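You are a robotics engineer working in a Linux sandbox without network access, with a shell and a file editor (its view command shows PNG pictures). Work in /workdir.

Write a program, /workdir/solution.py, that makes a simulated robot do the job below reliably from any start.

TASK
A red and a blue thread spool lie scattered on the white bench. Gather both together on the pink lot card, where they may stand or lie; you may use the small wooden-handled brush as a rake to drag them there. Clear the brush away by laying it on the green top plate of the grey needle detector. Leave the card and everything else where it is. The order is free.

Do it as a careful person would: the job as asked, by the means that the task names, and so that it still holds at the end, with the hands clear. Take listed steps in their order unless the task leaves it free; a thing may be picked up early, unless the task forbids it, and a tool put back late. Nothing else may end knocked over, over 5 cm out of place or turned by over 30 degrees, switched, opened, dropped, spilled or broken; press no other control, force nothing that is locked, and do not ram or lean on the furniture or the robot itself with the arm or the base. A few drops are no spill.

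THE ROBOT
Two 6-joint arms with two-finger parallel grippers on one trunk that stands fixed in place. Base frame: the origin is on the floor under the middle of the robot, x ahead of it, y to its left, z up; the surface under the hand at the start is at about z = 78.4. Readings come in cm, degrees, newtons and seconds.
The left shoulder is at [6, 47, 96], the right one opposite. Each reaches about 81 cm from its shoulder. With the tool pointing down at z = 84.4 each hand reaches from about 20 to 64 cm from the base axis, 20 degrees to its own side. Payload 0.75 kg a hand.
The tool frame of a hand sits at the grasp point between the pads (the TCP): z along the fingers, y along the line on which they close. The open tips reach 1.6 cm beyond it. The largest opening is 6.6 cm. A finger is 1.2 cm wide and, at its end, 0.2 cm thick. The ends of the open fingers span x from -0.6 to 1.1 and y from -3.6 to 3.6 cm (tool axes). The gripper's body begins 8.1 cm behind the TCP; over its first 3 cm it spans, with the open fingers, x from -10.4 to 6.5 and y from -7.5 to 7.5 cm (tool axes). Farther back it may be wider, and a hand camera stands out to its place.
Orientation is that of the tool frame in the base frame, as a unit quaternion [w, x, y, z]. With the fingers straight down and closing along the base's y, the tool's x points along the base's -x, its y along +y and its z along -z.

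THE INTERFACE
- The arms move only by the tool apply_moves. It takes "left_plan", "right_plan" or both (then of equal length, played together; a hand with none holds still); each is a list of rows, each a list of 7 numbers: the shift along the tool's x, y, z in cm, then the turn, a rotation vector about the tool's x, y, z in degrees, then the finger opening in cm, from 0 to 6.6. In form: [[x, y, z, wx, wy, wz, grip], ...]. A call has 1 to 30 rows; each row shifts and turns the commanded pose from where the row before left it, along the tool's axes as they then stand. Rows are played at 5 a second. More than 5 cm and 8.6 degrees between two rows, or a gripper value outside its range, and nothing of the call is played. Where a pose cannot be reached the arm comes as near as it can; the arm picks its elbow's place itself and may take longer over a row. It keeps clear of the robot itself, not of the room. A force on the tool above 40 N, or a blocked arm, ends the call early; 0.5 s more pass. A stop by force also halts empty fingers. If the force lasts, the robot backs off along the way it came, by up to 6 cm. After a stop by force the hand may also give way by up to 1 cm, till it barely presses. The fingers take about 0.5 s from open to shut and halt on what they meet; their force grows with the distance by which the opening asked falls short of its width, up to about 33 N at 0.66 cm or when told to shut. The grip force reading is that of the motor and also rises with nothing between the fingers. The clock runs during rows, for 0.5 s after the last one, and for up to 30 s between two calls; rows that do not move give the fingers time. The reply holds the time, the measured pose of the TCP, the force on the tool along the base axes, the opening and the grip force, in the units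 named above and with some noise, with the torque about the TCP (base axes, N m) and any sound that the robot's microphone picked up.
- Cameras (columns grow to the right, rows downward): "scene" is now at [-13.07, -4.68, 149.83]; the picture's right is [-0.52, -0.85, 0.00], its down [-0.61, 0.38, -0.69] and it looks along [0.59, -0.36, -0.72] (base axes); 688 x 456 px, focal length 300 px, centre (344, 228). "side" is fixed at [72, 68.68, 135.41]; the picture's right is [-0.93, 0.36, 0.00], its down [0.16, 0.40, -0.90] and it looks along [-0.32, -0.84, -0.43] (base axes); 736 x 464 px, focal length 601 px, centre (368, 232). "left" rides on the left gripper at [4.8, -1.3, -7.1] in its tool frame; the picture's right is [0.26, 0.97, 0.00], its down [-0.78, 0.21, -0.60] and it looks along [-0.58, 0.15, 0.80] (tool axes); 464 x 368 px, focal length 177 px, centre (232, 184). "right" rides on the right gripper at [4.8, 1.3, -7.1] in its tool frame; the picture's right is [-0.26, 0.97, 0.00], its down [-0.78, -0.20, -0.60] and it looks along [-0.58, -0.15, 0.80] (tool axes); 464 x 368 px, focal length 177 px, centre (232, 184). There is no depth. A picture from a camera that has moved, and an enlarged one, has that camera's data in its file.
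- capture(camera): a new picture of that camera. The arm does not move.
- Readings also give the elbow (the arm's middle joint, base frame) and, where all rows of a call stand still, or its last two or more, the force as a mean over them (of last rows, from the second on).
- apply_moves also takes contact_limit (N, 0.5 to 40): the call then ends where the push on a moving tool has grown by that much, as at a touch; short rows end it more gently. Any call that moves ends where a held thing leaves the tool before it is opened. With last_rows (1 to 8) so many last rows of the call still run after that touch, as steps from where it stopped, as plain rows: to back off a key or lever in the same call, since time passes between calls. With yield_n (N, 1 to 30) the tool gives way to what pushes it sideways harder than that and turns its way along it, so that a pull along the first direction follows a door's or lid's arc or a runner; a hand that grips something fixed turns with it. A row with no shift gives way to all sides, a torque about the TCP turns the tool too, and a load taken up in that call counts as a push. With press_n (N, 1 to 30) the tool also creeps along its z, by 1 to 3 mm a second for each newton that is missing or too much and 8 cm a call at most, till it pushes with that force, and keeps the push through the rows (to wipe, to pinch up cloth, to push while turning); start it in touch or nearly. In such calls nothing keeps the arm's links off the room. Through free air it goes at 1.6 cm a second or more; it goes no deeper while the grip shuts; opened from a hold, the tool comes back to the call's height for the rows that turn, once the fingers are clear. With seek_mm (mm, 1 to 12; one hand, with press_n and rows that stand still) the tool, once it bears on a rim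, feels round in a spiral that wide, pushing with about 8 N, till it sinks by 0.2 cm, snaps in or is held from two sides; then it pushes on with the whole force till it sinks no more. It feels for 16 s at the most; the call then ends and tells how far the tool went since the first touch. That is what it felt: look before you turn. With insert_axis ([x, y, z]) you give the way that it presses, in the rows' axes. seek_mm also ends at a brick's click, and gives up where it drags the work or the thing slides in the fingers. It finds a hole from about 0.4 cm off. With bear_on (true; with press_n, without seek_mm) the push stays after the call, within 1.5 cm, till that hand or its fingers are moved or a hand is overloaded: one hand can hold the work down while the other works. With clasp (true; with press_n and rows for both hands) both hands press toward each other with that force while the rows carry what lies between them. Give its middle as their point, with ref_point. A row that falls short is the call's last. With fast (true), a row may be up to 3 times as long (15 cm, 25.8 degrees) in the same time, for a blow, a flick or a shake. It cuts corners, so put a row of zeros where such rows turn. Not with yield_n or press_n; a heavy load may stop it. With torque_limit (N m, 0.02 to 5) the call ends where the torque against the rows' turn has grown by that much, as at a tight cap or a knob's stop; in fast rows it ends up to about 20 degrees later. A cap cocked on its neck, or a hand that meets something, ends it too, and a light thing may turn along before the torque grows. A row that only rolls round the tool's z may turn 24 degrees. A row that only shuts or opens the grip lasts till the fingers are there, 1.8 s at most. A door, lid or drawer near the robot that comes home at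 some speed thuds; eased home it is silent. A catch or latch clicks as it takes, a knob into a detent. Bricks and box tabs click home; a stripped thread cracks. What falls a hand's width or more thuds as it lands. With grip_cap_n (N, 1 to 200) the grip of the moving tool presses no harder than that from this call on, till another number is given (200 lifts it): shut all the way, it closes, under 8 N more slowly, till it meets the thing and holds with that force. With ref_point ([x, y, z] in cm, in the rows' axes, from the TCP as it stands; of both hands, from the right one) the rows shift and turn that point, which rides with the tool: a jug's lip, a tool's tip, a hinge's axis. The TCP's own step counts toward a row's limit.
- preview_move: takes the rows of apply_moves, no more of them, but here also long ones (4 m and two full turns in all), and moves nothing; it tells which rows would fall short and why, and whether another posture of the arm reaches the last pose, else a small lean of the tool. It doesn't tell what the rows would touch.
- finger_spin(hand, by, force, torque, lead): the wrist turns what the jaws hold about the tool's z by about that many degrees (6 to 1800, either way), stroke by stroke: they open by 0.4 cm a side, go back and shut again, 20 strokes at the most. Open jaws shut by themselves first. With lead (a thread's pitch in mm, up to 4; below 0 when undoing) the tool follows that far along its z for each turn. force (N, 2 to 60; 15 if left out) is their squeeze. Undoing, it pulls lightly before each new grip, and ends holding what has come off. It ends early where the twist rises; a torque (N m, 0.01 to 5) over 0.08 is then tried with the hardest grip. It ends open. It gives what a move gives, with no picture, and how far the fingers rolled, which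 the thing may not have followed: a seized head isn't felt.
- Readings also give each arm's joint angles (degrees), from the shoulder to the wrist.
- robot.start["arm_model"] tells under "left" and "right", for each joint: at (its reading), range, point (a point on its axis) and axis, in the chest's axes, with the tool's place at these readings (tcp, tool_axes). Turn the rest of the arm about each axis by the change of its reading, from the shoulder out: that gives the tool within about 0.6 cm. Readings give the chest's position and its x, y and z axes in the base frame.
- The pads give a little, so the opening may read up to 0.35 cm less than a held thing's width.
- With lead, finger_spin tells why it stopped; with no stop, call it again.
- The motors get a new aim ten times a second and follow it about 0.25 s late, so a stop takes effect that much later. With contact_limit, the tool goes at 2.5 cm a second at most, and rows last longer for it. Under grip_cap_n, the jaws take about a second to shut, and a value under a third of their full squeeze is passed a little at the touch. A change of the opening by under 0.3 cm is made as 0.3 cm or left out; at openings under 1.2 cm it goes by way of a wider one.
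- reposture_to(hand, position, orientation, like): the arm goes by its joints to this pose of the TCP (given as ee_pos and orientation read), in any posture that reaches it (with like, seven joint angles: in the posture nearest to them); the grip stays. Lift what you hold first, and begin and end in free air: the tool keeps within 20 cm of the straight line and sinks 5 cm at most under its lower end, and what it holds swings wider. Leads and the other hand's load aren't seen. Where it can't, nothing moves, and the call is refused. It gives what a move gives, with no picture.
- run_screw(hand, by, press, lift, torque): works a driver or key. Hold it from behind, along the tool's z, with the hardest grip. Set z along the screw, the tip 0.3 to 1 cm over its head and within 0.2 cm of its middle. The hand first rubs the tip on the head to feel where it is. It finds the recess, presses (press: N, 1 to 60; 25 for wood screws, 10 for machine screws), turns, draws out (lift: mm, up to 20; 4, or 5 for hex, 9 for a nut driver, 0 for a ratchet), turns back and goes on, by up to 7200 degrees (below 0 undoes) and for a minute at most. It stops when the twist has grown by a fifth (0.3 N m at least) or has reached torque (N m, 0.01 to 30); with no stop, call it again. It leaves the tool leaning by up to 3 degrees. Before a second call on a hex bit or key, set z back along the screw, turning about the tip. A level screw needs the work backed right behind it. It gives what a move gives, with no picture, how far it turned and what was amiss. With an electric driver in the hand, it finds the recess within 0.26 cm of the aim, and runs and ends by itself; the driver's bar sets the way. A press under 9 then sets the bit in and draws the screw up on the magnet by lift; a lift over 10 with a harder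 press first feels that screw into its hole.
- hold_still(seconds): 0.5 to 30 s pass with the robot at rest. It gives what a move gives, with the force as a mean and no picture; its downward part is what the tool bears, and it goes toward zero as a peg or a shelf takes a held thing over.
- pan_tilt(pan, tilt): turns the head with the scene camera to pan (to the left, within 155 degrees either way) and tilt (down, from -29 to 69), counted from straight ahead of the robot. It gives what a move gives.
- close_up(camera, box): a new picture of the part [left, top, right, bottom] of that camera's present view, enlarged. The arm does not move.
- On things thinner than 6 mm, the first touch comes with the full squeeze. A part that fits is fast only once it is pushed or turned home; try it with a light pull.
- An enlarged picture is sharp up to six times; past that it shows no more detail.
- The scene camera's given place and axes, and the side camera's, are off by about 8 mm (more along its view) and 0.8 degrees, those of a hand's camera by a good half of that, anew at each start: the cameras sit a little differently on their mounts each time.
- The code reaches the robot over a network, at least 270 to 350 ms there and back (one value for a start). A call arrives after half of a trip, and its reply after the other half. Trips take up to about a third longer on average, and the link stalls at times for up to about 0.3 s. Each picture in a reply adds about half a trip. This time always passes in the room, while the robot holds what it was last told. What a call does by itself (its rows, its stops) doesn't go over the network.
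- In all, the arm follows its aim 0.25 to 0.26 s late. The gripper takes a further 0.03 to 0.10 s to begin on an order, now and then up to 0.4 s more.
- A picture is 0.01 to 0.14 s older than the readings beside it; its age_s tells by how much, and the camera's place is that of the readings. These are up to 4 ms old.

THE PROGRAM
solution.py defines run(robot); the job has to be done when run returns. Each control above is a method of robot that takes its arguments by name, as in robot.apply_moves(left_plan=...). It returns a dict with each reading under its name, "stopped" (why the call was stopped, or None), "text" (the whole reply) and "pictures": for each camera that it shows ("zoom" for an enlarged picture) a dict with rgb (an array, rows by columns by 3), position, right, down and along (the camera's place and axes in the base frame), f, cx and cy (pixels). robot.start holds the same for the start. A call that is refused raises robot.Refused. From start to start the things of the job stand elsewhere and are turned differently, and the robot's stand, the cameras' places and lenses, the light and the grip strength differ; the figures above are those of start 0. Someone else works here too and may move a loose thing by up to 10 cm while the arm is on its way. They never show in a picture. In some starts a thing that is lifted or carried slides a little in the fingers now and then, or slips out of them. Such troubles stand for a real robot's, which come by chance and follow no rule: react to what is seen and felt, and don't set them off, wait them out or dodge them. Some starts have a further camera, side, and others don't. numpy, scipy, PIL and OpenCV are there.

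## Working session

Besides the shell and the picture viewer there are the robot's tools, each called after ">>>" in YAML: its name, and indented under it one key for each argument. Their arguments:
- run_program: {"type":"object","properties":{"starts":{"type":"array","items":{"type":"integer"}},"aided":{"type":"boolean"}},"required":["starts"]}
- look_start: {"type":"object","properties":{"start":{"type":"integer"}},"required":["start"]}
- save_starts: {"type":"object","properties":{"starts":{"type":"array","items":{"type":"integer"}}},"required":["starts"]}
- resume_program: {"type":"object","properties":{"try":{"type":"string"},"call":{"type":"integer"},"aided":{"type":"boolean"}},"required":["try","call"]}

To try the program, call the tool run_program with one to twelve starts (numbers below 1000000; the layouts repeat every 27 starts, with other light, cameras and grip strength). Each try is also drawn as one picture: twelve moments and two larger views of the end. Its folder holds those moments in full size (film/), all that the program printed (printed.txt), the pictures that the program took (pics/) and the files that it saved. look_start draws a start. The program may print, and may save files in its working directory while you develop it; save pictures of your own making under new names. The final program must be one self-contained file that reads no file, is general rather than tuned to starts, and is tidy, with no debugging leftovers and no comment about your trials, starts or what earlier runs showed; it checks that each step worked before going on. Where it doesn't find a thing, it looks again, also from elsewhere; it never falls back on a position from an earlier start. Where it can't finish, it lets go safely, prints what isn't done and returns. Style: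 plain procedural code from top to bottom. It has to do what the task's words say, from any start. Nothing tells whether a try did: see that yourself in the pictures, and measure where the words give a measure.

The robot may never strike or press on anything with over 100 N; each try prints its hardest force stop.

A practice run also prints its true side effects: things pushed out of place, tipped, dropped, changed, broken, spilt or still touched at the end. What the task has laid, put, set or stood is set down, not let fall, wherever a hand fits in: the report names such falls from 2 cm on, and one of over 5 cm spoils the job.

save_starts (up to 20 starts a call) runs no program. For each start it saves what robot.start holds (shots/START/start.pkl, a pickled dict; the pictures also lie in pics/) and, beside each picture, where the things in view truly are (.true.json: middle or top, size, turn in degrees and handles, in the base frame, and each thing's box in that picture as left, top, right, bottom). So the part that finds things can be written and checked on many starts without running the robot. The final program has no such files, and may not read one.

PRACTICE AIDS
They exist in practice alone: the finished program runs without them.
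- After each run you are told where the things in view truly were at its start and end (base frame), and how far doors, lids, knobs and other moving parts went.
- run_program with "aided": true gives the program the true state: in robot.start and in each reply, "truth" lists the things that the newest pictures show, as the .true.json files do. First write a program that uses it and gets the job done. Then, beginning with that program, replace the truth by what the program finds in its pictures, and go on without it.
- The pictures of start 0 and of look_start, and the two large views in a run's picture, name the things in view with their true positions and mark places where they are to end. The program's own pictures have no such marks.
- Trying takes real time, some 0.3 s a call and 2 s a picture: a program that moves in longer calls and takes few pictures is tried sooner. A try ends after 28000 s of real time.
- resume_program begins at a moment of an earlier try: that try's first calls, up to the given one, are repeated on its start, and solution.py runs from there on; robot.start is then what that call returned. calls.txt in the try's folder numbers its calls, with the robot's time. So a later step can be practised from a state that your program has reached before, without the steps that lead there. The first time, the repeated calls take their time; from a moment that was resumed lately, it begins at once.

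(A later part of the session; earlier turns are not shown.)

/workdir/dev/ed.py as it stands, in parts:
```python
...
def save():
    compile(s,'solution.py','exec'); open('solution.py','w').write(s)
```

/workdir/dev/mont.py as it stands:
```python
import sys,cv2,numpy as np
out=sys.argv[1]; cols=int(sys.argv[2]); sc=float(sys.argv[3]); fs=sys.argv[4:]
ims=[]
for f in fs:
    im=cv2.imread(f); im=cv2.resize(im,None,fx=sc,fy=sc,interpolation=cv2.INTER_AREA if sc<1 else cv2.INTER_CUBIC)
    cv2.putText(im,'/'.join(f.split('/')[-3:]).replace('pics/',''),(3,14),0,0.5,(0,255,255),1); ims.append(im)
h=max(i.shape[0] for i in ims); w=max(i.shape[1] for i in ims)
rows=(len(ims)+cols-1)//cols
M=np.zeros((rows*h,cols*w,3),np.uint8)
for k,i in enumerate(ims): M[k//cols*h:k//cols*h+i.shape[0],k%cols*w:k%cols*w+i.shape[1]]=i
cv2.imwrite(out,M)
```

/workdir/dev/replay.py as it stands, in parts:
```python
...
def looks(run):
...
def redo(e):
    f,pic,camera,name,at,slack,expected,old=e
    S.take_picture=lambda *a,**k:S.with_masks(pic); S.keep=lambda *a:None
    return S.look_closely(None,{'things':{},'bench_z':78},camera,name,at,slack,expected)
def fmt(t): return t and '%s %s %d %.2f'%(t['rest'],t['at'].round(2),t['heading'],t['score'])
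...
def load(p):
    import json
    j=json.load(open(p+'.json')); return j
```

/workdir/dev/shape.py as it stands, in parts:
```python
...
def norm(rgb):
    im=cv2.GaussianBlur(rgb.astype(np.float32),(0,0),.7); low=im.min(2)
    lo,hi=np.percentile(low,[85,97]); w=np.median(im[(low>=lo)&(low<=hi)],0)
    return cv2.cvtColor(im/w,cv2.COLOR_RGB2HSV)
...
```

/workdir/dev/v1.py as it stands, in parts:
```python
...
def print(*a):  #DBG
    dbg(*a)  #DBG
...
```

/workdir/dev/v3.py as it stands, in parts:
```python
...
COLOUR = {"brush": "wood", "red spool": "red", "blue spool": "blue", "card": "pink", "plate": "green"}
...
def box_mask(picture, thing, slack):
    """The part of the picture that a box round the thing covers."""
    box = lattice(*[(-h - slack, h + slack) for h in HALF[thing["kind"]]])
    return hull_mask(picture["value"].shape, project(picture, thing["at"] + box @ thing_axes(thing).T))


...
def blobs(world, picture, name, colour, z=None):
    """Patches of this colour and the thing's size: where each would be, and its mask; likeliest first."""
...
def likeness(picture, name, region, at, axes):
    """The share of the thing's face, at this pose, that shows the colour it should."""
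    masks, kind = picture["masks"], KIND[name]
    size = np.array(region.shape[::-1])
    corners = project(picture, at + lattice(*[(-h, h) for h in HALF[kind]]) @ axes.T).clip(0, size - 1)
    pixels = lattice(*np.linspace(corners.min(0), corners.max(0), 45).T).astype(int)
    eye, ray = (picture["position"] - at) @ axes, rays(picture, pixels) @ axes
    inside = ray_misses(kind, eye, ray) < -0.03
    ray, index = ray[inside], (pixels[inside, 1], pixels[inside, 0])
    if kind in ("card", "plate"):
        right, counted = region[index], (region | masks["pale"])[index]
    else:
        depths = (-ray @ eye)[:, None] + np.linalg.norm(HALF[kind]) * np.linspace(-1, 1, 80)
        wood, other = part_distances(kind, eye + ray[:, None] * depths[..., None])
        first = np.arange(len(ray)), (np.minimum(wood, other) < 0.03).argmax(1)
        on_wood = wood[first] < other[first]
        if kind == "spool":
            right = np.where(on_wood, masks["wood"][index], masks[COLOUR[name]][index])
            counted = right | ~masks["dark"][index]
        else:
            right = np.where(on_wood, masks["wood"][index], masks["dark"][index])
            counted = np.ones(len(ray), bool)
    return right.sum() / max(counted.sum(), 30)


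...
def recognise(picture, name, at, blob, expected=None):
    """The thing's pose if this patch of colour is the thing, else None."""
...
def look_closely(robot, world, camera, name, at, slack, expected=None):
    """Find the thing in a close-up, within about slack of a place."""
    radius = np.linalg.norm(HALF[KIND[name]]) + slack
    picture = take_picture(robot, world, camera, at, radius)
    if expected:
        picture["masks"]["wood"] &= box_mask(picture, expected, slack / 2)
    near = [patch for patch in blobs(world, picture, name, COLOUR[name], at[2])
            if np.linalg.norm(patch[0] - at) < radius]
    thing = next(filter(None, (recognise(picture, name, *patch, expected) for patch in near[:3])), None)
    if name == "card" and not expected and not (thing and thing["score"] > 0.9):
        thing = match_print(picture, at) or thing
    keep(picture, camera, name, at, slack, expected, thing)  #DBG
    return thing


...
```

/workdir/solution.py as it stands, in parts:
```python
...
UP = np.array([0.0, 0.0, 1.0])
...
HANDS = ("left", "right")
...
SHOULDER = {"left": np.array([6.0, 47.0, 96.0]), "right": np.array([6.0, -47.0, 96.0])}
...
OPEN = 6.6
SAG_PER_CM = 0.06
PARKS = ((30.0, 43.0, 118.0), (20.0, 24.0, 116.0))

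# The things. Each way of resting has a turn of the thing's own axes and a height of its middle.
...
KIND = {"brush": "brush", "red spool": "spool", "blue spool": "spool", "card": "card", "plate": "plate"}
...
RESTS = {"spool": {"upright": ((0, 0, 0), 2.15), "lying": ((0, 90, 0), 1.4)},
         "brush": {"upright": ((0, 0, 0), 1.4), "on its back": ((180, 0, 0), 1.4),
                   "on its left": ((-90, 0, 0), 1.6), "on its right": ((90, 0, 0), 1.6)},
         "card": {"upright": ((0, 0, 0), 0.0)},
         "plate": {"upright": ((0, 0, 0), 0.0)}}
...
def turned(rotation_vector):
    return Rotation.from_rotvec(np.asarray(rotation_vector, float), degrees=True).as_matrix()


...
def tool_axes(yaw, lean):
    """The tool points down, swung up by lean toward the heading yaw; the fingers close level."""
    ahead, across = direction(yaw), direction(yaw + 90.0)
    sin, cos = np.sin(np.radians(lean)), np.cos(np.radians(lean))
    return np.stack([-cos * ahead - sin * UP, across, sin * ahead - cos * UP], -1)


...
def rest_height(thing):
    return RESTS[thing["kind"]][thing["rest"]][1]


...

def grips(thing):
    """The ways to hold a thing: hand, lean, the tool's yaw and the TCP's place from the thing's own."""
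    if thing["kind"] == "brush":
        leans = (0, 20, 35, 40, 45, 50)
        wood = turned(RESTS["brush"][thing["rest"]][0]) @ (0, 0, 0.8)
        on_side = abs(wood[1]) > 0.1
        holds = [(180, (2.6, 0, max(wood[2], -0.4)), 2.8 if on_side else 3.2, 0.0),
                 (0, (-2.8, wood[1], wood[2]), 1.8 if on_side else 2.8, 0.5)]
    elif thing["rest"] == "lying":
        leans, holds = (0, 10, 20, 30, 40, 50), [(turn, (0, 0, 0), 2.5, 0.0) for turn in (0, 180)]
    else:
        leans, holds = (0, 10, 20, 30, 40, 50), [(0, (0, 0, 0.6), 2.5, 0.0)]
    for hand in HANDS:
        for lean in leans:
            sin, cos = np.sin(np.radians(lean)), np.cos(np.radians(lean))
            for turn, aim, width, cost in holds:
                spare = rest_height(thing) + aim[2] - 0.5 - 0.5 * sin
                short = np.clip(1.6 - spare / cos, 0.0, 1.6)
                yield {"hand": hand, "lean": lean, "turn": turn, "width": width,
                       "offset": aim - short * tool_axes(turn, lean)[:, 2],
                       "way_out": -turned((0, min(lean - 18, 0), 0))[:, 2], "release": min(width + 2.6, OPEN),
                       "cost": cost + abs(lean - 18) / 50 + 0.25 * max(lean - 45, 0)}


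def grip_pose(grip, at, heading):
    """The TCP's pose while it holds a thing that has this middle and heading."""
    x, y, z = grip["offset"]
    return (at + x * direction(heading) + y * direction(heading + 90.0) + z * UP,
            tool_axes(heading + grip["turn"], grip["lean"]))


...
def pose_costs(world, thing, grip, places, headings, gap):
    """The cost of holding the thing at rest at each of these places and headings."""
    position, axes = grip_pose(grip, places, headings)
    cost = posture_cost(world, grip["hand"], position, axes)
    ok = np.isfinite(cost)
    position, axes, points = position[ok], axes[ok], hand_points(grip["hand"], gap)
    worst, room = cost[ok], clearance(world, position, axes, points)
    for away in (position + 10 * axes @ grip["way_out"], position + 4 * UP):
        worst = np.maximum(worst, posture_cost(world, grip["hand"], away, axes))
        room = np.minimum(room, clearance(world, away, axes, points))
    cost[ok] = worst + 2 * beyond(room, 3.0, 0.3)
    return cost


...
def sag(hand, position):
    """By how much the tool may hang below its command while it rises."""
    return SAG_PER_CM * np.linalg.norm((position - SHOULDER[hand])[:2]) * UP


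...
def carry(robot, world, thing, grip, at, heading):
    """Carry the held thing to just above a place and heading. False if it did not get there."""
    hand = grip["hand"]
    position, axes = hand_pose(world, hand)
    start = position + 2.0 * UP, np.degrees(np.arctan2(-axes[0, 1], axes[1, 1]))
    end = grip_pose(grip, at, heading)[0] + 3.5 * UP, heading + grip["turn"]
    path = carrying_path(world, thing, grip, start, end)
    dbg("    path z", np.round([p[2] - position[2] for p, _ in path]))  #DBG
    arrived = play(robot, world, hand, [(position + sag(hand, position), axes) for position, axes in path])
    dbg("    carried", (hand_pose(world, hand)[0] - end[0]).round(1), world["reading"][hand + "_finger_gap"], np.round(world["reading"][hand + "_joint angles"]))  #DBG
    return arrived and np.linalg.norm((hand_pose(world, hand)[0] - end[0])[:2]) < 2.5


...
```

View /workdir/runs/013_start20/film.png

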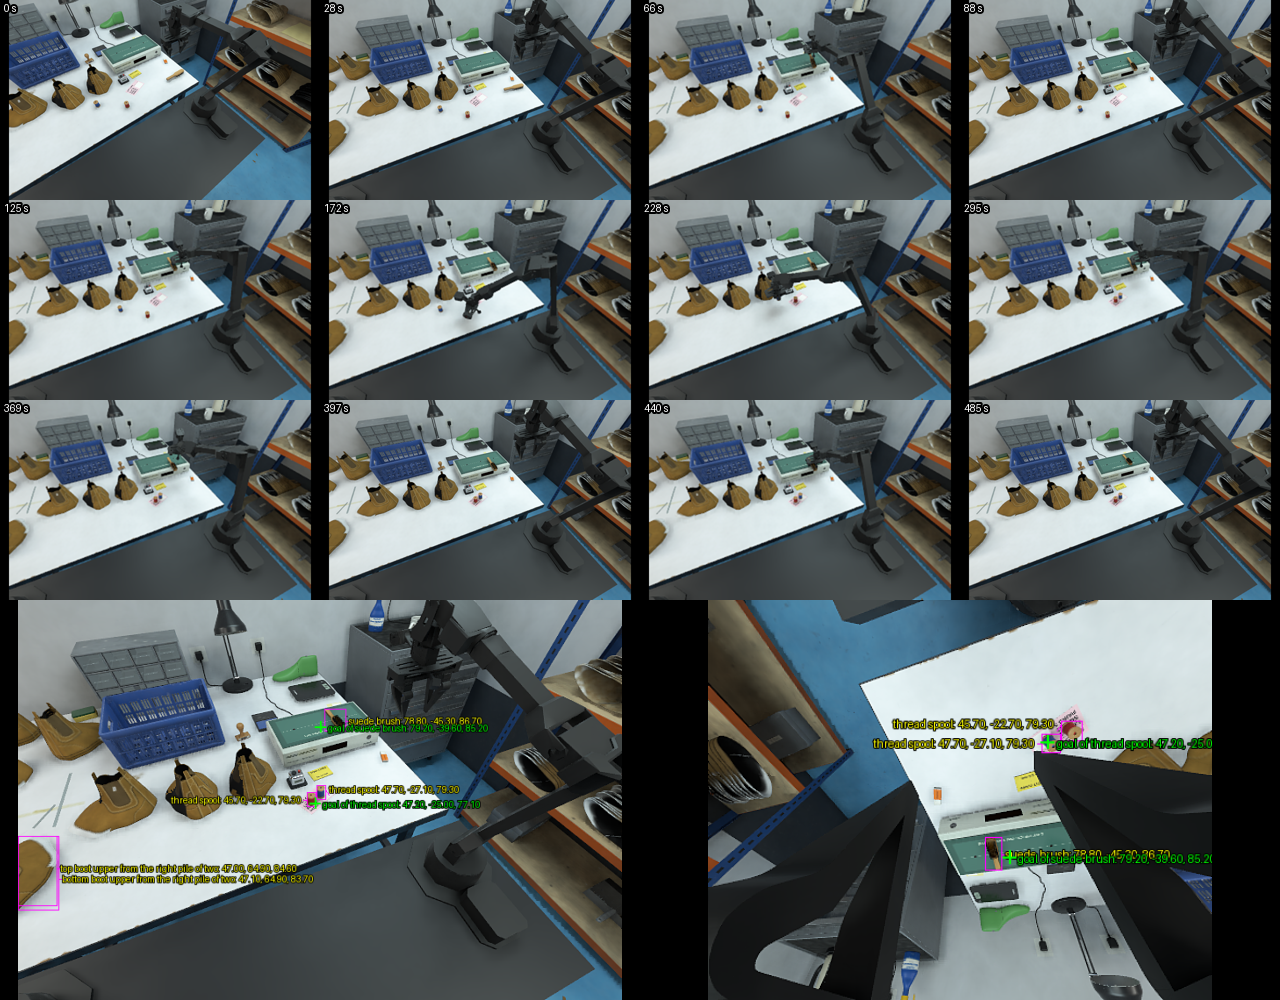

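```bash
cd /workdir && sed -n 25,62p runs/013_start20/calls.txt | cut -c1-150; ls runs/013_start20/pics | grep png | sed -n 15,45p | tr '\n' ' '; ls runs/013_start20/film; grep -c "" runs/013_start20/calls.txt; for r in 009 012 013; do python dev/rs.py $r | grep "brush>" | grep " t0 " ; done
```

```text
25 28.3 s close_up
26 28.9 s close_up
27 29.5 s close_up
28 30.1 s close_up
29 30.7 s close_up
30 33.7 s reposture_to
31 35.1 s reposture_to
32 36.5 s apply_moves
33 38.3 s apply_moves
34 38.6 s close_up
35 41.5 s apply_moves
36 41.9 s close_up
37 44.1 s apply_moves
38 44.4 s close_up
39 47.2 s apply_moves
40 54.4 s apply_moves
41 57.6 s apply_moves
42 59.9 s apply_moves
43 61.3 s reposture_to
44 62.5 s reposture_to
45 63.9 s apply_moves
46 65.6 s apply_moves
47 67.2 s apply_moves
48 68.7 s apply_moves
49 70.2 s apply_moves
50 71.2 s apply_moves
51 72.3 s apply_moves
52 73.4 s apply_moves
53 74.4 s apply_moves
54 75.5 s apply_moves
55 76.5 s apply_moves
56 77.6 s apply_moves
57 78.6 s apply_moves
58 81.0 s apply_moves
59 83.9 s apply_moves
60 85.0 s reposture_to
61 87.6 s reposture_to
62 88.0 s capture
019_zoom.png 022_zoom.png 027_scene.png 028_zoom.png 029_zoom.png 030_zoom.png 031_zoom.png 032_zoom.png 038_zoom.png 041_zoom.png 043_zoom.png 074_scene.png 075_zoom.png 076_zoom.png 077_zoom.png 078_zoom.png 079_zoom.png 085_zoom.png 088_zoom.png 093_scene.png 094_zoom.png 095_zoom.png 096_zoom.png 097_zoom.png 098_zoom.png 104_zoom.png 107_zoom.png 111_scene.png 112_zoom.png 113_zoom.png 114_zoom.png 00_0s.png
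01_28s.png
02_66s.png
03_88s.png
04_125s.png
05_172s.png
06_228s.png
07_295s.png
08_369s.png
09_397s.png
10_440s.png
11_485s.png
353
  brush>plate r l40 t0 c4.8 !The brush is not where it was seen. 
  brush>plate l l45 t0 c5.4 !look None tcp [47.93 18.03 85.65] !The brush is not where it was seen. 
  brush>plate l l50 t0 c6.2 g2.81 car0.35  low -1.5 [ 0.19 -0.12 -1.78] 7.3 2.81 
  brush>plate r l40 t0 c9.6 !The brush is not where it was seen. 
  brush>plate r l35 t0 c7.1 g2.72 car0.54 sheet[-0.79,-0.12,-0.49],5,0.99  low 0.7 [ 0.3 -0.09 0.18] 10.1 2.72 
  brush>plate r l40 t0 c4.4 g2.76 car2.8  low -0.2 [ 0.27 -0.09 0.46] 10.9 2.74 
  brush>plate l l45 t0 c6.1 !look None tcp [30.45 23.94 86.25] !The brush is not where it was seen. 
  brush>plate l l45 t0 c6.1 g2.79 car2.9  low 0.1 [ 0.1 0.09 -0.28] 6.2 2.79 
  brush>plate r l45 t0 c4.7 g2.77 car3.1  low -0.2 [ 0.15 -0.08 -0.13] 8.3 2.73 
  brush>plate l l40 t0 c7.8 g2.69 car2.8  low -0.5 [ 0.04 0.05 -0.74] 7.3 2.65 
  brush>plate r l40 t0 c6.5 !look None tcp [ 34.01 -36.84  84.88] !The brush is not where it was seen. 
  brush>plate r l40 t0 c5.2 g2.74 car2.7  low 0.2 [0.15 0.06 0.22] 8.3 2.74 
  brush>plate r l45 t0 c4.6 g2.76 car2.9  low 0.4 [ 0.18 -0.06 0.54] 8.0 2.76 
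  brush>plate r l45 t0 c6.3 g2.73 car2.9  low -0.4 [ 0.03 -0.01 -0.48] 8.0 2.31 ?seen brush on its back [ 73.1 -47.   87.5] 180 score 0.93 z 88.9 
```

```bash
cd /workdir && python -c "
from PIL import Image
a=Image.open('runs/013_start20/film/02_66s.png'); print(a.size)
b=Image.open('runs/013_start20/film/03_88s.png')
w,h=a.size
box=(int(w*.35),int(h*.15),int(w*.68),int(h*.55))
A=a.crop(box); B=b.crop(box)
o=Image.new('RGB',(A.width*6,A.height*3)); o.paste(A.resize((A.width*3,A.height*3),Image.LANCZOS),(0,0)); o.paste(B.resize((A.width*3,A.height*3),Image.LANCZOS),(A.width*3,0)); o.save('/tmp/a.png')"
python dev/mont.py /tmp/b.png 4 0.75 runs/013_start20/pics/{038,041,043,076,085,088,104,107}_zoom.png; sed -n 40,48p runs/013_start20/calls.txt
```

```text
(640, 400)
40 54.4 s apply_moves
41 57.6 s apply_moves
42 59.9 s apply_moves
43 61.3 s reposture_to
44 62.5 s reposture_to
45 63.9 s apply_moves
46 65.6 s apply_moves
47 67.2 s apply_moves
48 68.7 s apply_moves
```

View /tmp/a.png

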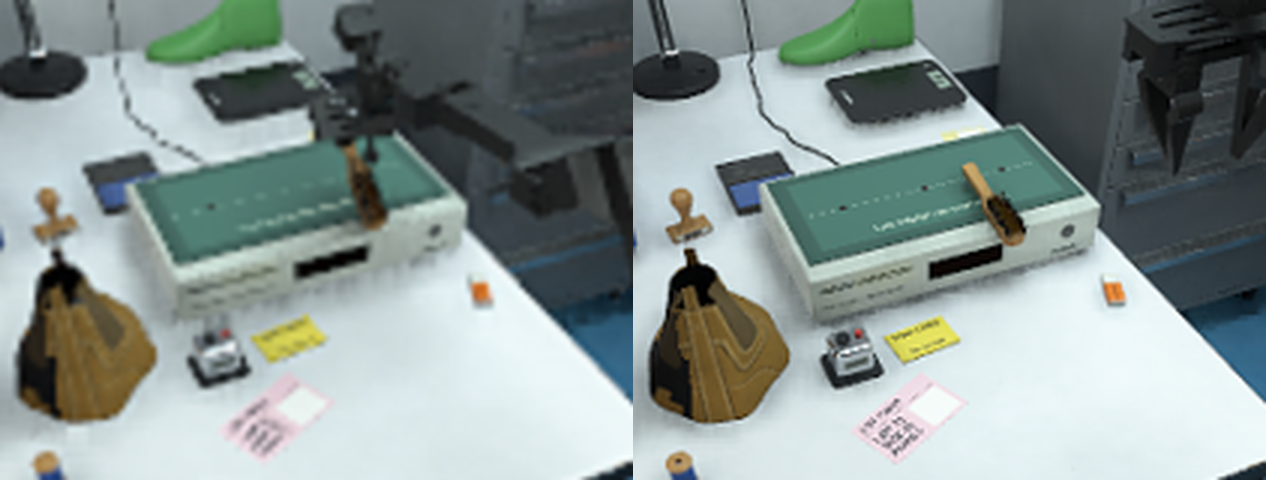

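View /tmp/b.png

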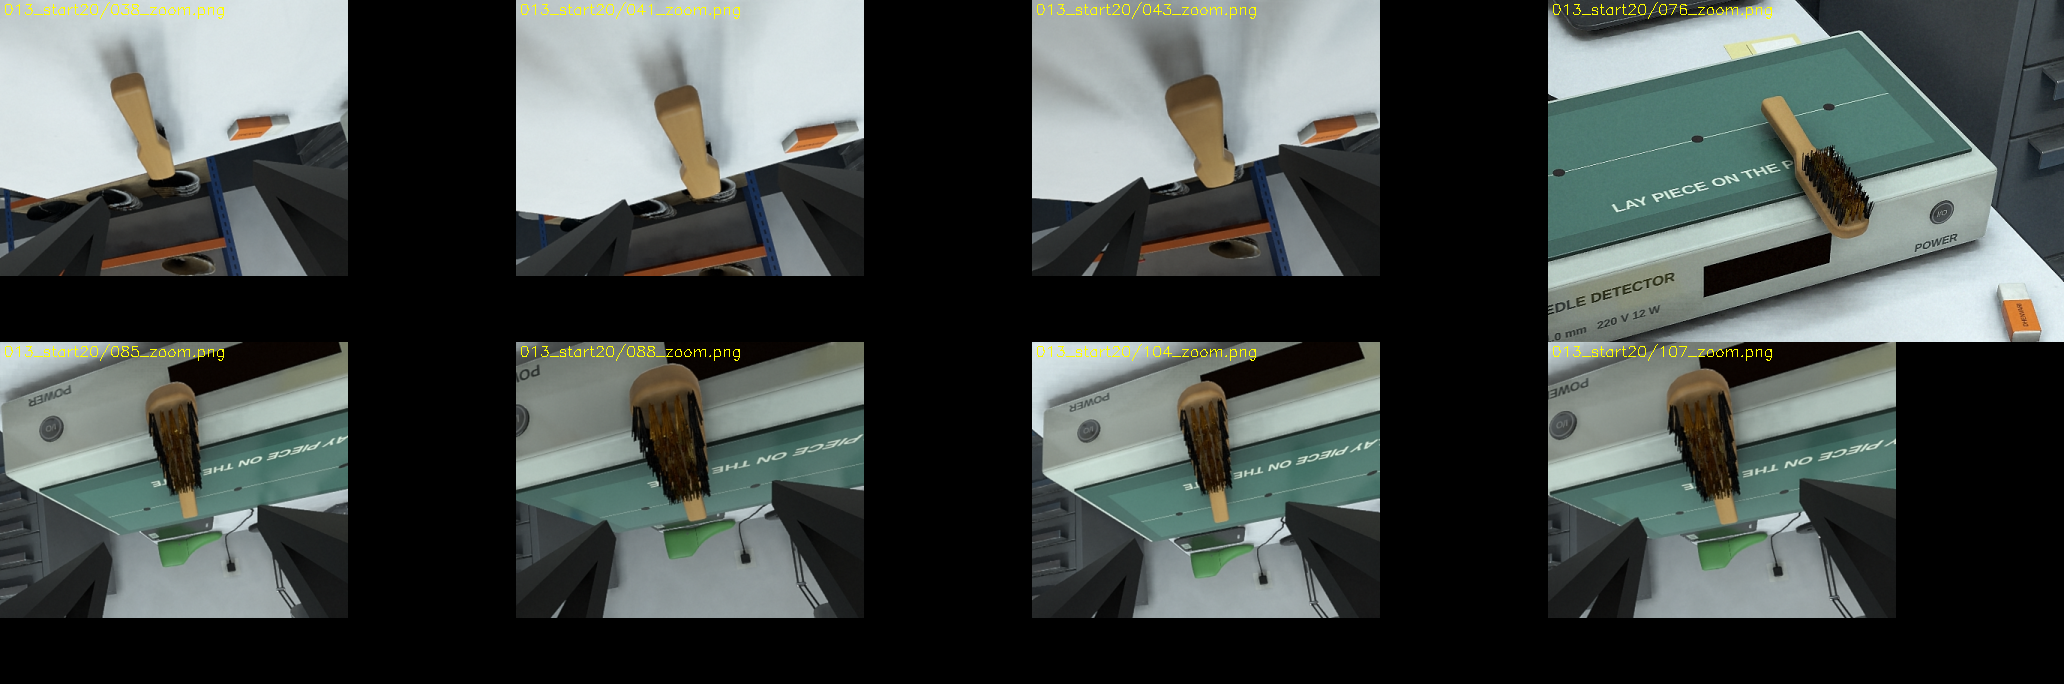

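```bash
cd /workdir && cat dev/replay.py dev/show.py; grep -c "onto the bench" runs/*/log.txt | grep -v ":0"; ls dev; python dev/replay.py 0.85 runs/013_start20 | cut -c1-220
```

```text
import sys,pickle,glob,time; sys.path.insert(0,'.'); sys.path.insert(0,'dev')
import solution as S, numpy as np, cv2
def looks(run):
    pics={}
    for f in sorted(glob.glob(run+'/pics/*zoom.png')):
        im=cv2.imread(f)[...,::-1]; pics[int(im.sum())]=(f,im)
    out=[]
    with open(run+'/looks.pkl','rb') as f:
        while 1:
            try: e=pickle.load(f)
            except EOFError: break
            if e[1] in pics: out.append((pics[e[1]][0],dict(e[0],rgb=pics[e[1]][1]),*e[2:]))
    return out
def redo(e):
    f,pic,camera,name,at,slack,expected,old=e
    S.take_picture=lambda *a,**k:S.with_masks(pic); S.keep=lambda *a:None
    return S.look_closely(None,{'things':{},'bench_z':78},camera,name,at,slack,expected)
def fmt(t): return t and '%s %s %d %.2f'%(t['rest'],t['at'].round(2),t['heading'],t['score'])
if __name__=='__main__':
    for run in sys.argv[2:]:
        for e in looks(run):
            if e[-1] and e[-1]['score']>float(sys.argv[1]): continue
            t=time.time(); r=redo(e)
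            print(e[0][5:],e[2],e[3],'old',fmt(e[-1]),'new',fmt(r),'%.1fs'%(time.time()-t))
def load(p):
    import json
    j=json.load(open(p+'.json')); return j
import sys; sys.path.insert(0,'dev')
from replay import *
outs=[]
for f in sys.argv[1:]:
    run='runs/'+f.split('/')[0]
    e=[e for e in looks(run) if e[0].endswith('/'+f.split('/')[-1]+'_zoom.png')][0]
    im=e[1]['rgb'][...,::-1].copy(); o1,o2=S.silhouette,S.fit_pose
    def sil(*a):
        r,ed=o1(*a); im[r]=im[r]*0.6+np.array([0,100,0]); 
        for p in ed: cv2.circle(im,tuple(map(int,p)),1,(0,0,255),-1)
        print('  edges',len(ed)); return r,ed
    def fit(*a):
        r=o2(*a); print('   ',fmt(dict(a[-1],score=0)),'->',fmt(r)); return r
    S.silhouette,S.fit_pose=sil,fit
    print(f,e[2],e[3],e[4].round(1)); r=redo(e); print(' =>',fmt(r))
    S.silhouette,S.fit_pose=o1,o2
    outs.append(cv2.resize(im,(560,420)))
cv2.imwrite('/tmp/m.png',np.hstack(outs))
runs/007_start0/log.txt:3
runs/008_start0/log.txt:1
base.py
col.py
cur.py
ed.py
mont.py
pnp.py
reach.py
replay.py
rs.py
shape.py
show.py
summ.py
t_mount.py
t_plate.py
tips.py
tips2.py
tips3.py
v1.py
v2.py
v3.py
013_start20/pics/022_zoom.png right brush old None new None 0.0s
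013_start20/pics/085_zoom.png right brush old on its back [ 72.48 -46.65  86.61] 179 0.74 new on its back [ 72.48 -46.65  86.61] 179 0.74 1.8s
013_start20/pics/088_zoom.png right brush old None new None 0.0s
013_start20/pics/104_zoom.png right brush old on its back [ 71.48 -46.48  86.9 ] 179 0.77 new on its back [ 71.48 -46.48  86.9 ] 179 0.77 1.8s
013_start20/pics/107_zoom.png right brush old None new None 0.0s
013_start20/pics/122_zoom.png right brush old on its back [ 72.41 -46.65  86.64] 179 0.75 new on its back [ 72.41 -46.65  86.64] 179 0.75 1.7s
013_start20/pics/125_zoom.png right brush old None new None 0.0s
013_start20/pics/225_zoom.png right brush old on its back [ 73.08 -47.54  86.87] 175 0.65 new on its back [ 73.08 -47.54  86.87] 175 0.65 1.5s
013_start20/pics/228_zoom.png right brush old None new None 0.0s
013_start20/pics/242_zoom.png right brush old on its back [ 71.4  -46.45  86.83] 179 0.76 new on its back [ 71.4  -46.45  86.83] 179 0.76 1.7s
013_start20/pics/244_zoom.png right brush old on its back [ 71.75 -46.58  86.94] 178 0.70 new on its back [ 71.75 -46.58  86.94] 178 0.70 1.7s
013_start20/pics/247_zoom.png right brush old None new None 0.0s
013_start20/pics/261_zoom.png right brush old on its back [ 71.83 -46.61  86.88] 178 0.71 new on its back [ 71.83 -46.61  86.88] 178 0.71 1.6s
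013_start20/pics/263_zoom.png right brush old None new None 0.0s
013_start20/pics/278_zoom.png right brush old on its back [ 70.92 -46.31  86.82] 179 0.81 new on its back [ 70.92 -46.31  86.82] 179 0.81 0.8s
013_start20/pics/280_zoom.png right brush old on its back [ 71.44 -46.47  86.93] 178 0.77 new on its back [ 71.44 -46.47  86.93] 178 0.77 1.7s
013_start20/pics/283_zoom.png right brush old None new None 0.0s
013_start20/pics/297_zoom.png right brush old on its back [ 73.44 -47.64  86.72] 175 0.67 new on its back [ 73.44 -47.64  86.72] 175 0.67 1.5s
013_start20/pics/299_zoom.png right brush old None new None 0.0s
013_start20/pics/314_zoom.png right brush old on its back [ 71.28 -46.46  86.91] 179 0.77 new on its back [ 71.28 -46.46  86.91] 179 0.77 1.6s
013_start20/pics/316_zoom.png right brush old on its back [ 71.75 -46.59  86.98] 178 0.72 new on its back [ 71.75 -46.59  86.98] 178 0.72 1.8s
013_start20/pics/318_zoom.png right brush old None new None 0.0s
013_start20/pics/333_zoom.png right brush old on its back [ 71.66 -46.61  86.78] 178 0.75 new on its back [ 71.66 -46.61  86.78] 178 0.75 1.7s
013_start20/pics/335_zoom.png right brush old None new None 0.0s
013_start20/pics/350_zoom.png right brush old on its back [ 70.91 -46.29  86.89] 179 0.81 new on its back [ 70.91 -46.29  86.89] 179 0.81 0.6s
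013_start20/pics/352_zoom.png right brush old on its back [ 71.46 -46.46  86.9 ] 178 0.75 new on its back [ 71.46 -46.46  86.9 ] 178 0.75 1.8s
013_start20/pics/354_zoom.png right brush old on its back [ 72.3  -46.55  86.89] 178 0.70 new on its back [ 72.3  -46.55  86.89] 178 0.70 1.7s
013_start20/pics/386_zoom.png scene brush old None new None 4.5s
```

```bash
cd /workdir && python - <<'E'
import sys; sys.path.insert(0,'dev'); from ed import *
rep('''    if expected:
        picture["masks"]["wood"] &= box_mask(picture, expected, slack / 2)
    near = [patch for patch in blobs(world, picture, name, COLOUR[name], at[2])
            if np.linalg.norm(patch[0] - at) < radius]
    thing = next(filter(None, (recognise(picture, name, *patch, expected) for patch in near[:3])), None)
''','''    if expected:
        picture["masks"]["wood"] &= box_mask(picture, expected, slack / 2)
    near = [patch for patch in blobs(world, picture, name, COLOUR[name], at[2])
            if np.linalg.norm(patch[0] - at) < radius]
    if expected and name == "brush":
        near = [(at, picture["masks"]["wood"])]
    thing = next(filter(None, (recognise(picture, name, *patch, expected) for patch in near[:3])), None)
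''')
rep('''            right = np.where(on_wood, masks["wood"][index], masks["dark"][index])
''','''            right = np.where(on_wood, masks["wood"][index], picture["value"][index] < 0.5)
''')
save()
E
cat > dev/replay2.py <<'E'
import sys; sys.path.insert(0,'dev')
from replay import *
from multiprocessing import Pool
def one(run):
    out=[];n=0
    for e in looks(run):
        if e[3]!=sys.argv[1] and sys.argv[1]!='all': continue
        t=time.time(); r=redo(e); o=e[-1]; n+=1
        same=(r is None and o is None) or (r and o and r['rest']==o['rest'] and np.linalg.norm(r['at']-o['at'])<0.25 and abs(r['score']-o['score'])<0.06)
        if not same: out.append(' '.join(map(str,(e[0][5:],e[2],e[3],'old',fmt(o),'new',fmt(r),'%.1fs'%(time.time()-t)))))
    return out,n
with Pool(4) as p:
    res=p.map(one,sys.argv[2:])
for o,n in res:
    for l in o: print(l)
print(sum(n for _,n in res),'looks')
E
nproc; OMP_NUM_THREADS=1 python dev/replay2.py brush $(ls runs/*/looks.pkl | xargs -n1 dirname) | cut -c1-200
```

```text
2
008_start0/pics/073_zoom.png right brush old upright [ 45.85 -43.02  79.88] -88 0.99 new None 0.1s
009_start1/pics/022_zoom.png right brush old upright [ 36.88 -27.82  78.96] 102 0.93 new None 0.1s
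009_start1/pics/038_zoom.png right brush old None new upright [ 35.93 -27.63  77.83] 103 0.86 0.3s
009_start2/pics/023_zoom.png right brush old upright [ 43.86 -10.49  80.47] -140 0.90 new None 0.0s
009_start6/pics/022_zoom.png right brush old upright [ 44.94 -48.34  79.97] -15 0.99 new None 1.4s
012_start12/pics/024_zoom.png right brush old upright [ 47.7  -30.77  78.41] 147 1.00 new upright [ 47.65 -30.79  78.42] 146 0.93 0.2s
012_start13/pics/020_zoom.png left brush old upright [31.85 23.63 79.04] 159 1.00 new upright [30.3  24.11 79.49] 158 0.63 4.7s
012_start13/pics/025_zoom.png left brush old upright [32.49 23.33 79.59] 159 0.97 new None 5.0s
013_start17/pics/051_zoom.png left brush old on its right [52.73 35.32 80.69] -117 0.93 new on its back [52.21 35.08 81.9 ] -115 0.62 3.5s
013_start20/pics/085_zoom.png right brush old on its back [ 72.48 -46.65  86.61] 179 0.74 new on its back [ 70.78 -46.62  86.71] 179 0.96 0.1s
013_start20/pics/088_zoom.png right brush old None new on its back [ 71.21 -46.78  86.64] 179 0.93 0.1s
013_start20/pics/104_zoom.png right brush old on its back [ 71.48 -46.48  86.9 ] 179 0.77 new on its back [ 70.9  -46.47  86.7 ] 179 0.96 0.1s
013_start20/pics/107_zoom.png right brush old None new on its back [ 71.07 -46.63  86.61] 179 0.94 0.1s
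013_start20/pics/122_zoom.png right brush old on its back [ 72.41 -46.65  86.64] 179 0.75 new on its back [ 70.87 -46.64  86.66] 179 0.96 0.1s
013_start20/pics/125_zoom.png right brush old None new on its back [ 71.24 -46.79  86.51] 178 0.91 0.1s
013_start20/pics/225_zoom.png right brush old on its back [ 73.08 -47.54  86.87] 175 0.65 new on its back [ 70.99 -47.5   86.67] 176 0.92 0.1s
013_start20/pics/228_zoom.png right brush old None new on its back [ 71.1  -47.51  87.03] 176 0.84 0.7s
013_start20/pics/242_zoom.png right brush old on its back [ 71.4  -46.45  86.83] 179 0.76 new on its back [ 70.86 -46.47  86.82] 179 0.95 0.1s
013_start20/pics/244_zoom.png right brush old on its back [ 71.75 -46.58  86.94] 178 0.70 new on its back [ 71.06 -46.63  86.62] 179 0.95 0.1s
013_start20/pics/247_zoom.png right brush old None new on its back [ 71.27 -46.71  86.46] 178 0.94 0.1s
013_start20/pics/261_zoom.png right brush old on its back [ 71.83 -46.61  86.88] 178 0.71 new on its back [ 70.88 -46.65  86.68] 179 0.95 0.1s
013_start20/pics/263_zoom.png right brush old None new on its back [ 71.2  -46.83  86.38] 178 0.94 0.1s
013_start20/pics/278_zoom.png right brush old on its back [ 70.92 -46.31  86.82] 179 0.81 new on its back [ 70.91 -46.31  86.85] 179 0.95 0.1s
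013_start20/pics/280_zoom.png right brush old on its back [ 71.44 -46.47  86.93] 178 0.77 new on its back [ 70.93 -46.48  86.84] 179 0.93 0.1s
013_start20/pics/283_zoom.png right brush old None new on its back [ 70.9  -46.61  86.94] 179 0.87 0.1s
013_start20/pics/297_zoom.png right brush old on its back [ 73.44 -47.64  86.72] 175 0.67 new on its back [ 70.95 -47.49  86.68] 177 0.91 0.1s
013_start20/pics/299_zoom.png right brush old None new on its back [ 71.24 -47.5   86.88] 176 0.81 0.7s
013_start20/pics/314_zoom.png right brush old on its back [ 71.28 -46.46  86.91] 179 0.77 new on its back [ 70.89 -46.46  86.78] 179 0.96 0.1s
013_start20/pics/316_zoom.png right brush old on its back [ 71.75 -46.59  86.98] 178 0.72 new on its back [ 70.86 -46.63  86.87] 179 0.95 0.1s
013_start20/pics/318_zoom.png right brush old None new on its back [ 71.26 -46.71  86.45] 178 0.92 0.1s
013_start20/pics/333_zoom.png right brush old on its back [ 71.66 -46.61  86.78] 178 0.75 new on its back [ 70.89 -46.63  86.71] 179 0.95 0.1s
013_start20/pics/335_zoom.png right brush old None new on its back [ 71.22 -46.88  86.31] 178 0.94 0.1s
013_start20/pics/350_zoom.png right brush old on its back [ 70.91 -46.29  86.89] 179 0.81 new on its back [ 70.93 -46.3   86.87] 179 0.95 0.1s
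013_start20/pics/352_zoom.png right brush old on its back [ 71.46 -46.46  86.9 ] 178 0.75 new on its back [ 70.92 -46.5   86.85] 179 0.95 0.1s
013_start20/pics/354_zoom.png right brush old on its back [ 72.3  -46.55  86.89] 178 0.70 new on its back [ 71.16 -46.58  86.71] 179 0.95 0.1s
280 looks
```

```bash
cd /workdir && python dev/show.py 012_start13/020 012_start13/025 013_start17/051 012_start12/024 | cut -c1-170 | awk '/^ +(upright|on )/{n++; if(n>3) next} !/^ +(upright|on )/{n=0} {print}'; python -c "
import cv2; a=cv2.imread('/tmp/m.png'); cv2.imwrite('/tmp/m.png',cv2.resize(a,None,fx=.75,fy=.75))"
```

```text
012_start13/020 left brush [31.5 21.6 79.5]
  edges 160
    upright [31.54 21.64 79.54] 156 0.00 -> upright [30.31 24.11 79.49] 158 0.62
    upright [30.48 23.79 79.54] 160 0.00 -> upright [30.29 24.12 79.49] 158 0.62
    upright [30.48 23.79 79.54] 340 0.00 -> upright [29.12 24.88 80.7 ] -18 0.34
 => upright [30.3  24.11 79.49] 158 0.63
012_start13/025 left brush [32.3 23.5 79.4]
  edges 160
    upright [32.31 23.51 79.4 ] 159 0.00 -> upright [30.75 23.92 79.82] 158 0.50
    upright [32.49 23.39 79.4 ] 159 0.00 -> upright [30.75 23.92 79.82] 158 0.50
    upright [32.49 23.39 79.4 ] 339 0.00 -> upright [27.71 25.22 81.75] -14 0.33
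 => None
013_start17/051 left brush [52.7 35.3 80.7]
  edges 160
    on its right [52.72 35.35 80.73] -117 0.00 -> on its right [51.92 31.49 82.43] -112 0.29
    upright [52.76 35.77 80.73] 63 0.00 -> upright [52.08 33.27 82.2 ] 63 0.41
    upright [52.76 35.77 80.73] 243 0.00 -> upright [52.23 35.05 80.37] -115 0.48
 => on its back [52.21 35.08 81.9 ] -115 0.62
012_start12/024 right brush [ 47.7 -30.8  78.3]
  edges 160
    upright [ 47.66 -30.8   78.34] 147 0.00 -> upright [ 47.65 -30.79  78.42] 146 0.93
 => upright [ 47.65 -30.79  78.42] 146 0.93
```

View /tmp/m.png

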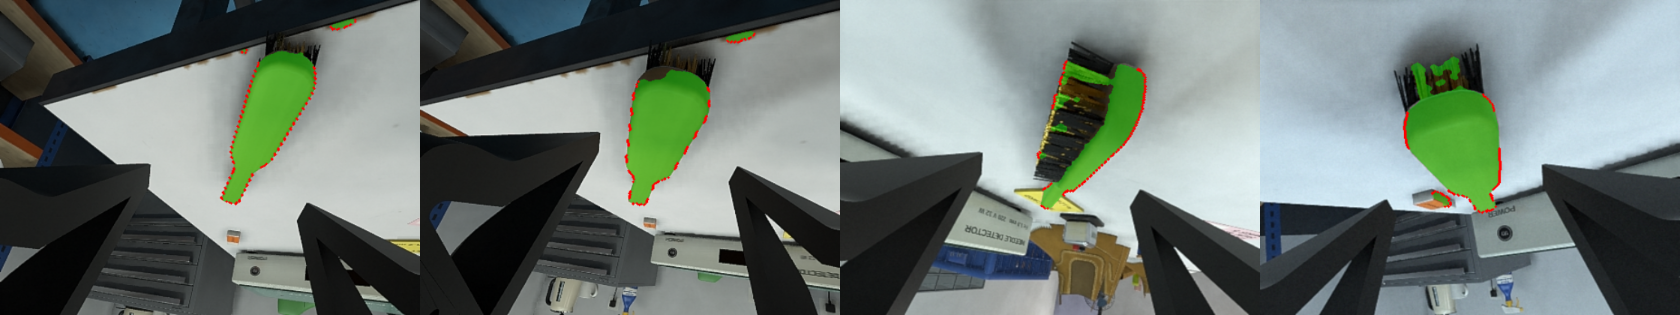

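```bash
cd /workdir && python - <<'E'
import sys; sys.path.insert(0,'dev'); from ed import *
rep('''    if expected and name == "brush":
        near = [(at, picture["masks"]["wood"])]
''','''    if expected and expected["rest"] == "on its back":
        near.insert(0, (at, picture["masks"]["wood"]))  # The bristles cut its wood into several patches.
''')
save()
E
OMP_NUM_THREADS=1 python dev/replay2.py brush $(ls runs/01*/looks.pkl | xargs -n1 dirname) | grep -v 013_start20 | cut -c1-200; cat dev/base.py | head -40; cat dev/reach.py | head -30; cat dev/summ.py | head -30
```

```text
190 looks
import numpy as np, pickle, cv2
from scipy.spatial.transform import Rotation as Rot
SH={'left':np.array([6,47,96.]),'right':np.array([6,-47,96.])}
UP,FORE,HAND=30.59,30.0,19.97
def proj(p,X):
    d=np.asarray(X,float)-p['position']; z=d@p['along']
    return np.stack([p['cx']+p['f']*(d@p['right'])/z,p['cy']+p['f']*(d@p['down'])/z],-1)
def ori(yaw,tilt):
    return Rot.from_euler('ZY',[yaw,180-tilt],degrees=True).as_matrix()
def quat(R):
    q=Rot.from_matrix(R).as_quat(); return [float(q[3]),float(q[0]),float(q[1]),float(q[2])]
def pose(r,h):
    q=r[h+'_orientation']; return np.array(r[h+'_ee_pos']),Rot.from_quat([q[1],q[2],q[3],q[0]]).as_matrix()
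def ik(h,p,R,sign=1):
    w=np.asarray(p)-HAND*R[:,2]-SH[h]; r=np.hypot(w[0],w[1]); d=np.linalg.norm(w)
    if d>UP+FORE-.05: return None
    a=np.arctan2(w[1],w[0]); e=np.arctan2(r,w[2])
    u=e-np.arccos((UP**2+d*d-FORE**2)/(2*UP*d)); f=e+np.arccos((FORE**2+d*d-UP**2)/(2*FORE*d))
    M=Rot.from_euler('ZY',[a,f]).as_matrix().T@R
    b=sign*np.arccos(np.clip(M[2,2],-1,1)); q5=np.arctan2(sign*M[1,2],sign*M[0,2]); q7=np.arctan2(sign*M[2,1],-sign*M[2,0])
    q=np.degrees([a,u,0,f-u,q5,b,q7]); q[1]-=11.3;q[3]+=11.3
    if h=='left': q[[0,4,6]]*=-1
    return q
import sys; sys.path.insert(0,'dev')
from base import *
from summ import truth
np.set_printoptions(suppress=True,precision=1,linewidth=200)
for s in range(27):
    T=truth(s); pl=[t for t in T if t['name']=='detector plate'][0]; b=[t for t in T if t['name']=='suede brush'][0]
    C=np.array(pl['top']); a=np.radians(pl['yaw']); U=np.array([np.cos(a),np.sin(a),0]); V=np.array([-np.sin(a),np.cos(a),0])
    h='left' if C[1]>0 else 'right'
    out=f'{s:2d} {h[0]} '
    u,v,y=np.meshgrid(np.arange(-16,16.1,.5),np.arange(-8,8.1,.25),np.radians(np.arange(-90,91,5)),indexing='ij')
    P=C+u[...,None]*U+v[...,None]*V+[0,0,2.6+3]; D=np.stack([np.cos(y),np.sin(y),0*y],-1); N=np.stack([-np.sin(y),np.cos(y),0*y],-1)
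    for name,sg in (('headnear',1),('handlenear',-1)):
        m=np.full(u.shape,99.)
        for l,w in((-6,1.3),(-6,-1.3),(10,.8),(10,-.8)):
            Q=P+sg*l*D+w*N-C
            m=np.minimum(m,np.minimum(19-abs(Q@U),9.5-abs(Q@V)))
        out+=name+' '
        for t in (25,30,35,40,45):
            W=P-HAND*(D*np.sin(np.radians(t))-np.array([0,0,np.cos(np.radians(t))]))
            ok=np.linalg.norm(W-SH[h],axis=-1)<59.5
            out+='%4.1f '%(m[ok].max() if ok.any() else -9)
        yaw=b['yaw']+(180 if sg==1 else 0)
        g=np.array(b['centre'])+2*np.array([np.cos(np.radians(b['yaw'])),np.sin(np.radians(b['yaw'])),0])+[0,0,1.2]
        q=ik(h,g,ori(yaw,38)); out+='%-34s'%(str(None if q is None else q[[0,1,3,4,5,6]].round().astype(int)))
    print(out)
import pickle,json,glob,sys
import numpy as np
def truth(s):
    T={}
    for f in sorted(glob.glob(f'shots/{s}/pics/*.true.json')):
        for t in json.load(open(f))['things']:
            k=(t['name'],tuple(t.get('centre',t.get('top'))),'top' in t)
            T[k]=t
    return list(T.values())
if __name__=='__main__':
  for s in range(int(sys.argv[1]),int(sys.argv[2])):
    d=pickle.load(open(f'shots/{s}/start.pkl','rb'))
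    print('==',s,list(d['pictures']),d['head pan, tilt'],d['left_ee_pos'],d['right_ee_pos'],d['pictures']['scene']['position'],d['pictures']['scene']['f'],d['pictures']['left']['f'],d['chest position'])
    for t in truth(s):
        if t['name'] in('thread spool','lot card','suede brush','detector plate'):
            print('   ',t['name'],t.get('centre',t.get('top')),t['size'],t['yaw'],t.get('tilt'),t.get('foot_top_z'))
```

```bash
cd /workdir && python - <<'E'
import sys; sys.path.insert(0,'dev'); from ed import *
fn('grips','''
def grips(thing):
    """The ways to hold a thing: hand, lean, the tool's yaw and the TCP's place from the thing's own.

    The brush is best held by its head, where it balances; held by the handle, it may swing down."""
    if thing["kind"] == "brush":
        wood = turned(RESTS["brush"][thing["rest"]][0]) @ (0, 0, 0.8)
        head, handle = (2.8, 1.8) if abs(wood[1]) > 0.1 else (3.2, 2.8)
        holds = [((0, 20, 35, 40, 45, 50), 180, (2.6, 0, max(wood[2], -0.4)), head, 0.0),
                 ((0, 10, 20, 30), 0, (2.2, 0, max(wood[2], -0.4)), head, 0.3),
                 ((35, 40, 45, 50), 0, (-2.8, wood[1], wood[2]), handle, 8.0)]
    elif thing["rest"] == "lying":
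        holds = [(range(0, 51, 10), turn, (0, 0, 0), 2.5, 0.0) for turn in (0, 180)]
    else:
        holds = [(range(0, 51, 10), 0, (0, 0, 0.6), 2.5, 0.0)]
    for hand in HANDS:
        for leans, turn, aim, width, cost in holds:
            for lean in leans:
                sin, cos = np.sin(np.radians(lean)), np.cos(np.radians(lean))
                spare = rest_height(thing) + aim[2] - 0.5 - 0.5 * sin
                short = np.clip(1.6 - spare / cos, 0.0, 1.6)
                yield {"hand": hand, "lean": lean, "turn": turn, "width": width,
                       "offset": aim - short * tool_axes(turn, lean)[:, 2],
                       "way_out": -turned((0, min(lean - 18, 0), 0))[:, 2], "release": min(width + 2.6, OPEN),
                       "cost": cost + abs(lean - 18) / 50 + 0.25 * max(lean - 45, 0)}
''')
rep('''    for away in (position + 10 * axes @ grip["way_out"], position + 4 * UP):
''','''    for away in (position + 10 * axes @ grip["way_out"], position + CARRY_HEIGHT * UP + sag(grip["hand"], position)):
''')
rep('''    return SAG_PER_CM * np.linalg.norm((position - SHOULDER[hand])[:2]) * UP
''','''    return SAG_PER_CM * np.linalg.norm((position - SHOULDER[hand])[..., :2], axis=-1, keepdims=True) * UP
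''')
rep('''SAG_PER_CM = 0.06
''','''SAG_PER_CM = 0.06
CARRY_HEIGHT = 1.8
''')
rep('''    start = position + 2.0 * UP,''','''    start = position + CARRY_HEIGHT * UP,''')
rep('''    end = grip_pose(grip, at, heading)[0] + 3.5 * UP,''','''    end = grip_pose(grip, at, heading)[0] + CARRY_HEIGHT * UP,''')
save()
E
cat > dev/plan.py <<'E'
import sys,re,json,glob,time,os; sys.path.insert(0,'.'); sys.path.insert(0,'dev')
import solution as S, numpy as np, cv2
from replay import looks
def world_of(run):
    L=open(run+'/log.txt').read().split('Moving')[0]
    w={'things':{},'failed':[],'shift':{h:np.zeros(3) for h in S.HANDS}}
    for m in re.finditer(r'seen (\w+(?: spool)?) (.*?) \[(.*?)\] (-?\d+)',L):
        w['things'][m[1]]={'kind':S.KIND[m[1]],'rest':m[2],'at':np.array([float(v) for v in m[3].split()]),'heading':float(m[4])}
    w['bench_z']=w['things']['plate']['at'][2]-8.1
    f=sorted(glob.glob(run+'/pics/*_scene.png')); f=[x for x in f if int(os.path.basename(x)[:3])<20][-1]
    j=json.load(open(f[:-4]+'.json'))
    return w,f,j
if __name__=='__main__':
    w,f,j=world_of('runs/013_start20'); print(f,j)
E
python dev/plan.py; grep -n "def load" -A12 dev/shape.py
```

```text
runs/013_start20/pics/008_scene.png {'position': [-12.72, -3.13, 149.7], 'right': [-0.3649, -0.9311, 0.0], 'down': [-0.6924, 0.2713, -0.6686], 'along': [0.6225, -0.244, -0.7436], 'f': 312.0, 'cx': 344.0, 'cy': 228.0, 'age_s': 0.014}
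5:def load(f):
6-    p={k:np.array(v) for k,v in json.load(open(f+'.json')).items()}; p['rgb']=cv2.imread(f+'.png')[...,::-1]; return p
7-def norm(rgb):
8-    im=cv2.GaussianBlur(rgb.astype(np.float32),(0,0),.7); low=im.min(2)
9-    lo,hi=np.percentile(low,[85,97]); w=np.median(im[(low>=lo)&(low<=hi)],0)
10-    return cv2.cvtColor(im/w,cv2.COLOR_RGB2HSV)
11-def rays(p,uv):
12-    d=p['along']+np.outer((uv[:,0]+.5-p['cx'])/p['f'],p['right'])+np.outer((uv[:,1]+.5-p['cy'])/p['f'],p['down']); return d/np.linalg.norm(d,axis=1)[:,None]
13-def box(q,r):
14-    q=np.stack(q,-1)+r; return np.linalg.norm(np.maximum(q,0),axis=-1)+np.minimum(q.max(-1),0)-r
15-def brush(P,s):
16-    x,y,z=np.moveaxis(P,-1,0); w=np.interp(x,[-8,s[0],s[1],8],[s[2],s[3],s[4],s[5]]); r=np.where(x>0,s[6],s[7])
17-    o=box([abs(x)-8+r,abs(y)-w+r],0)-r
```

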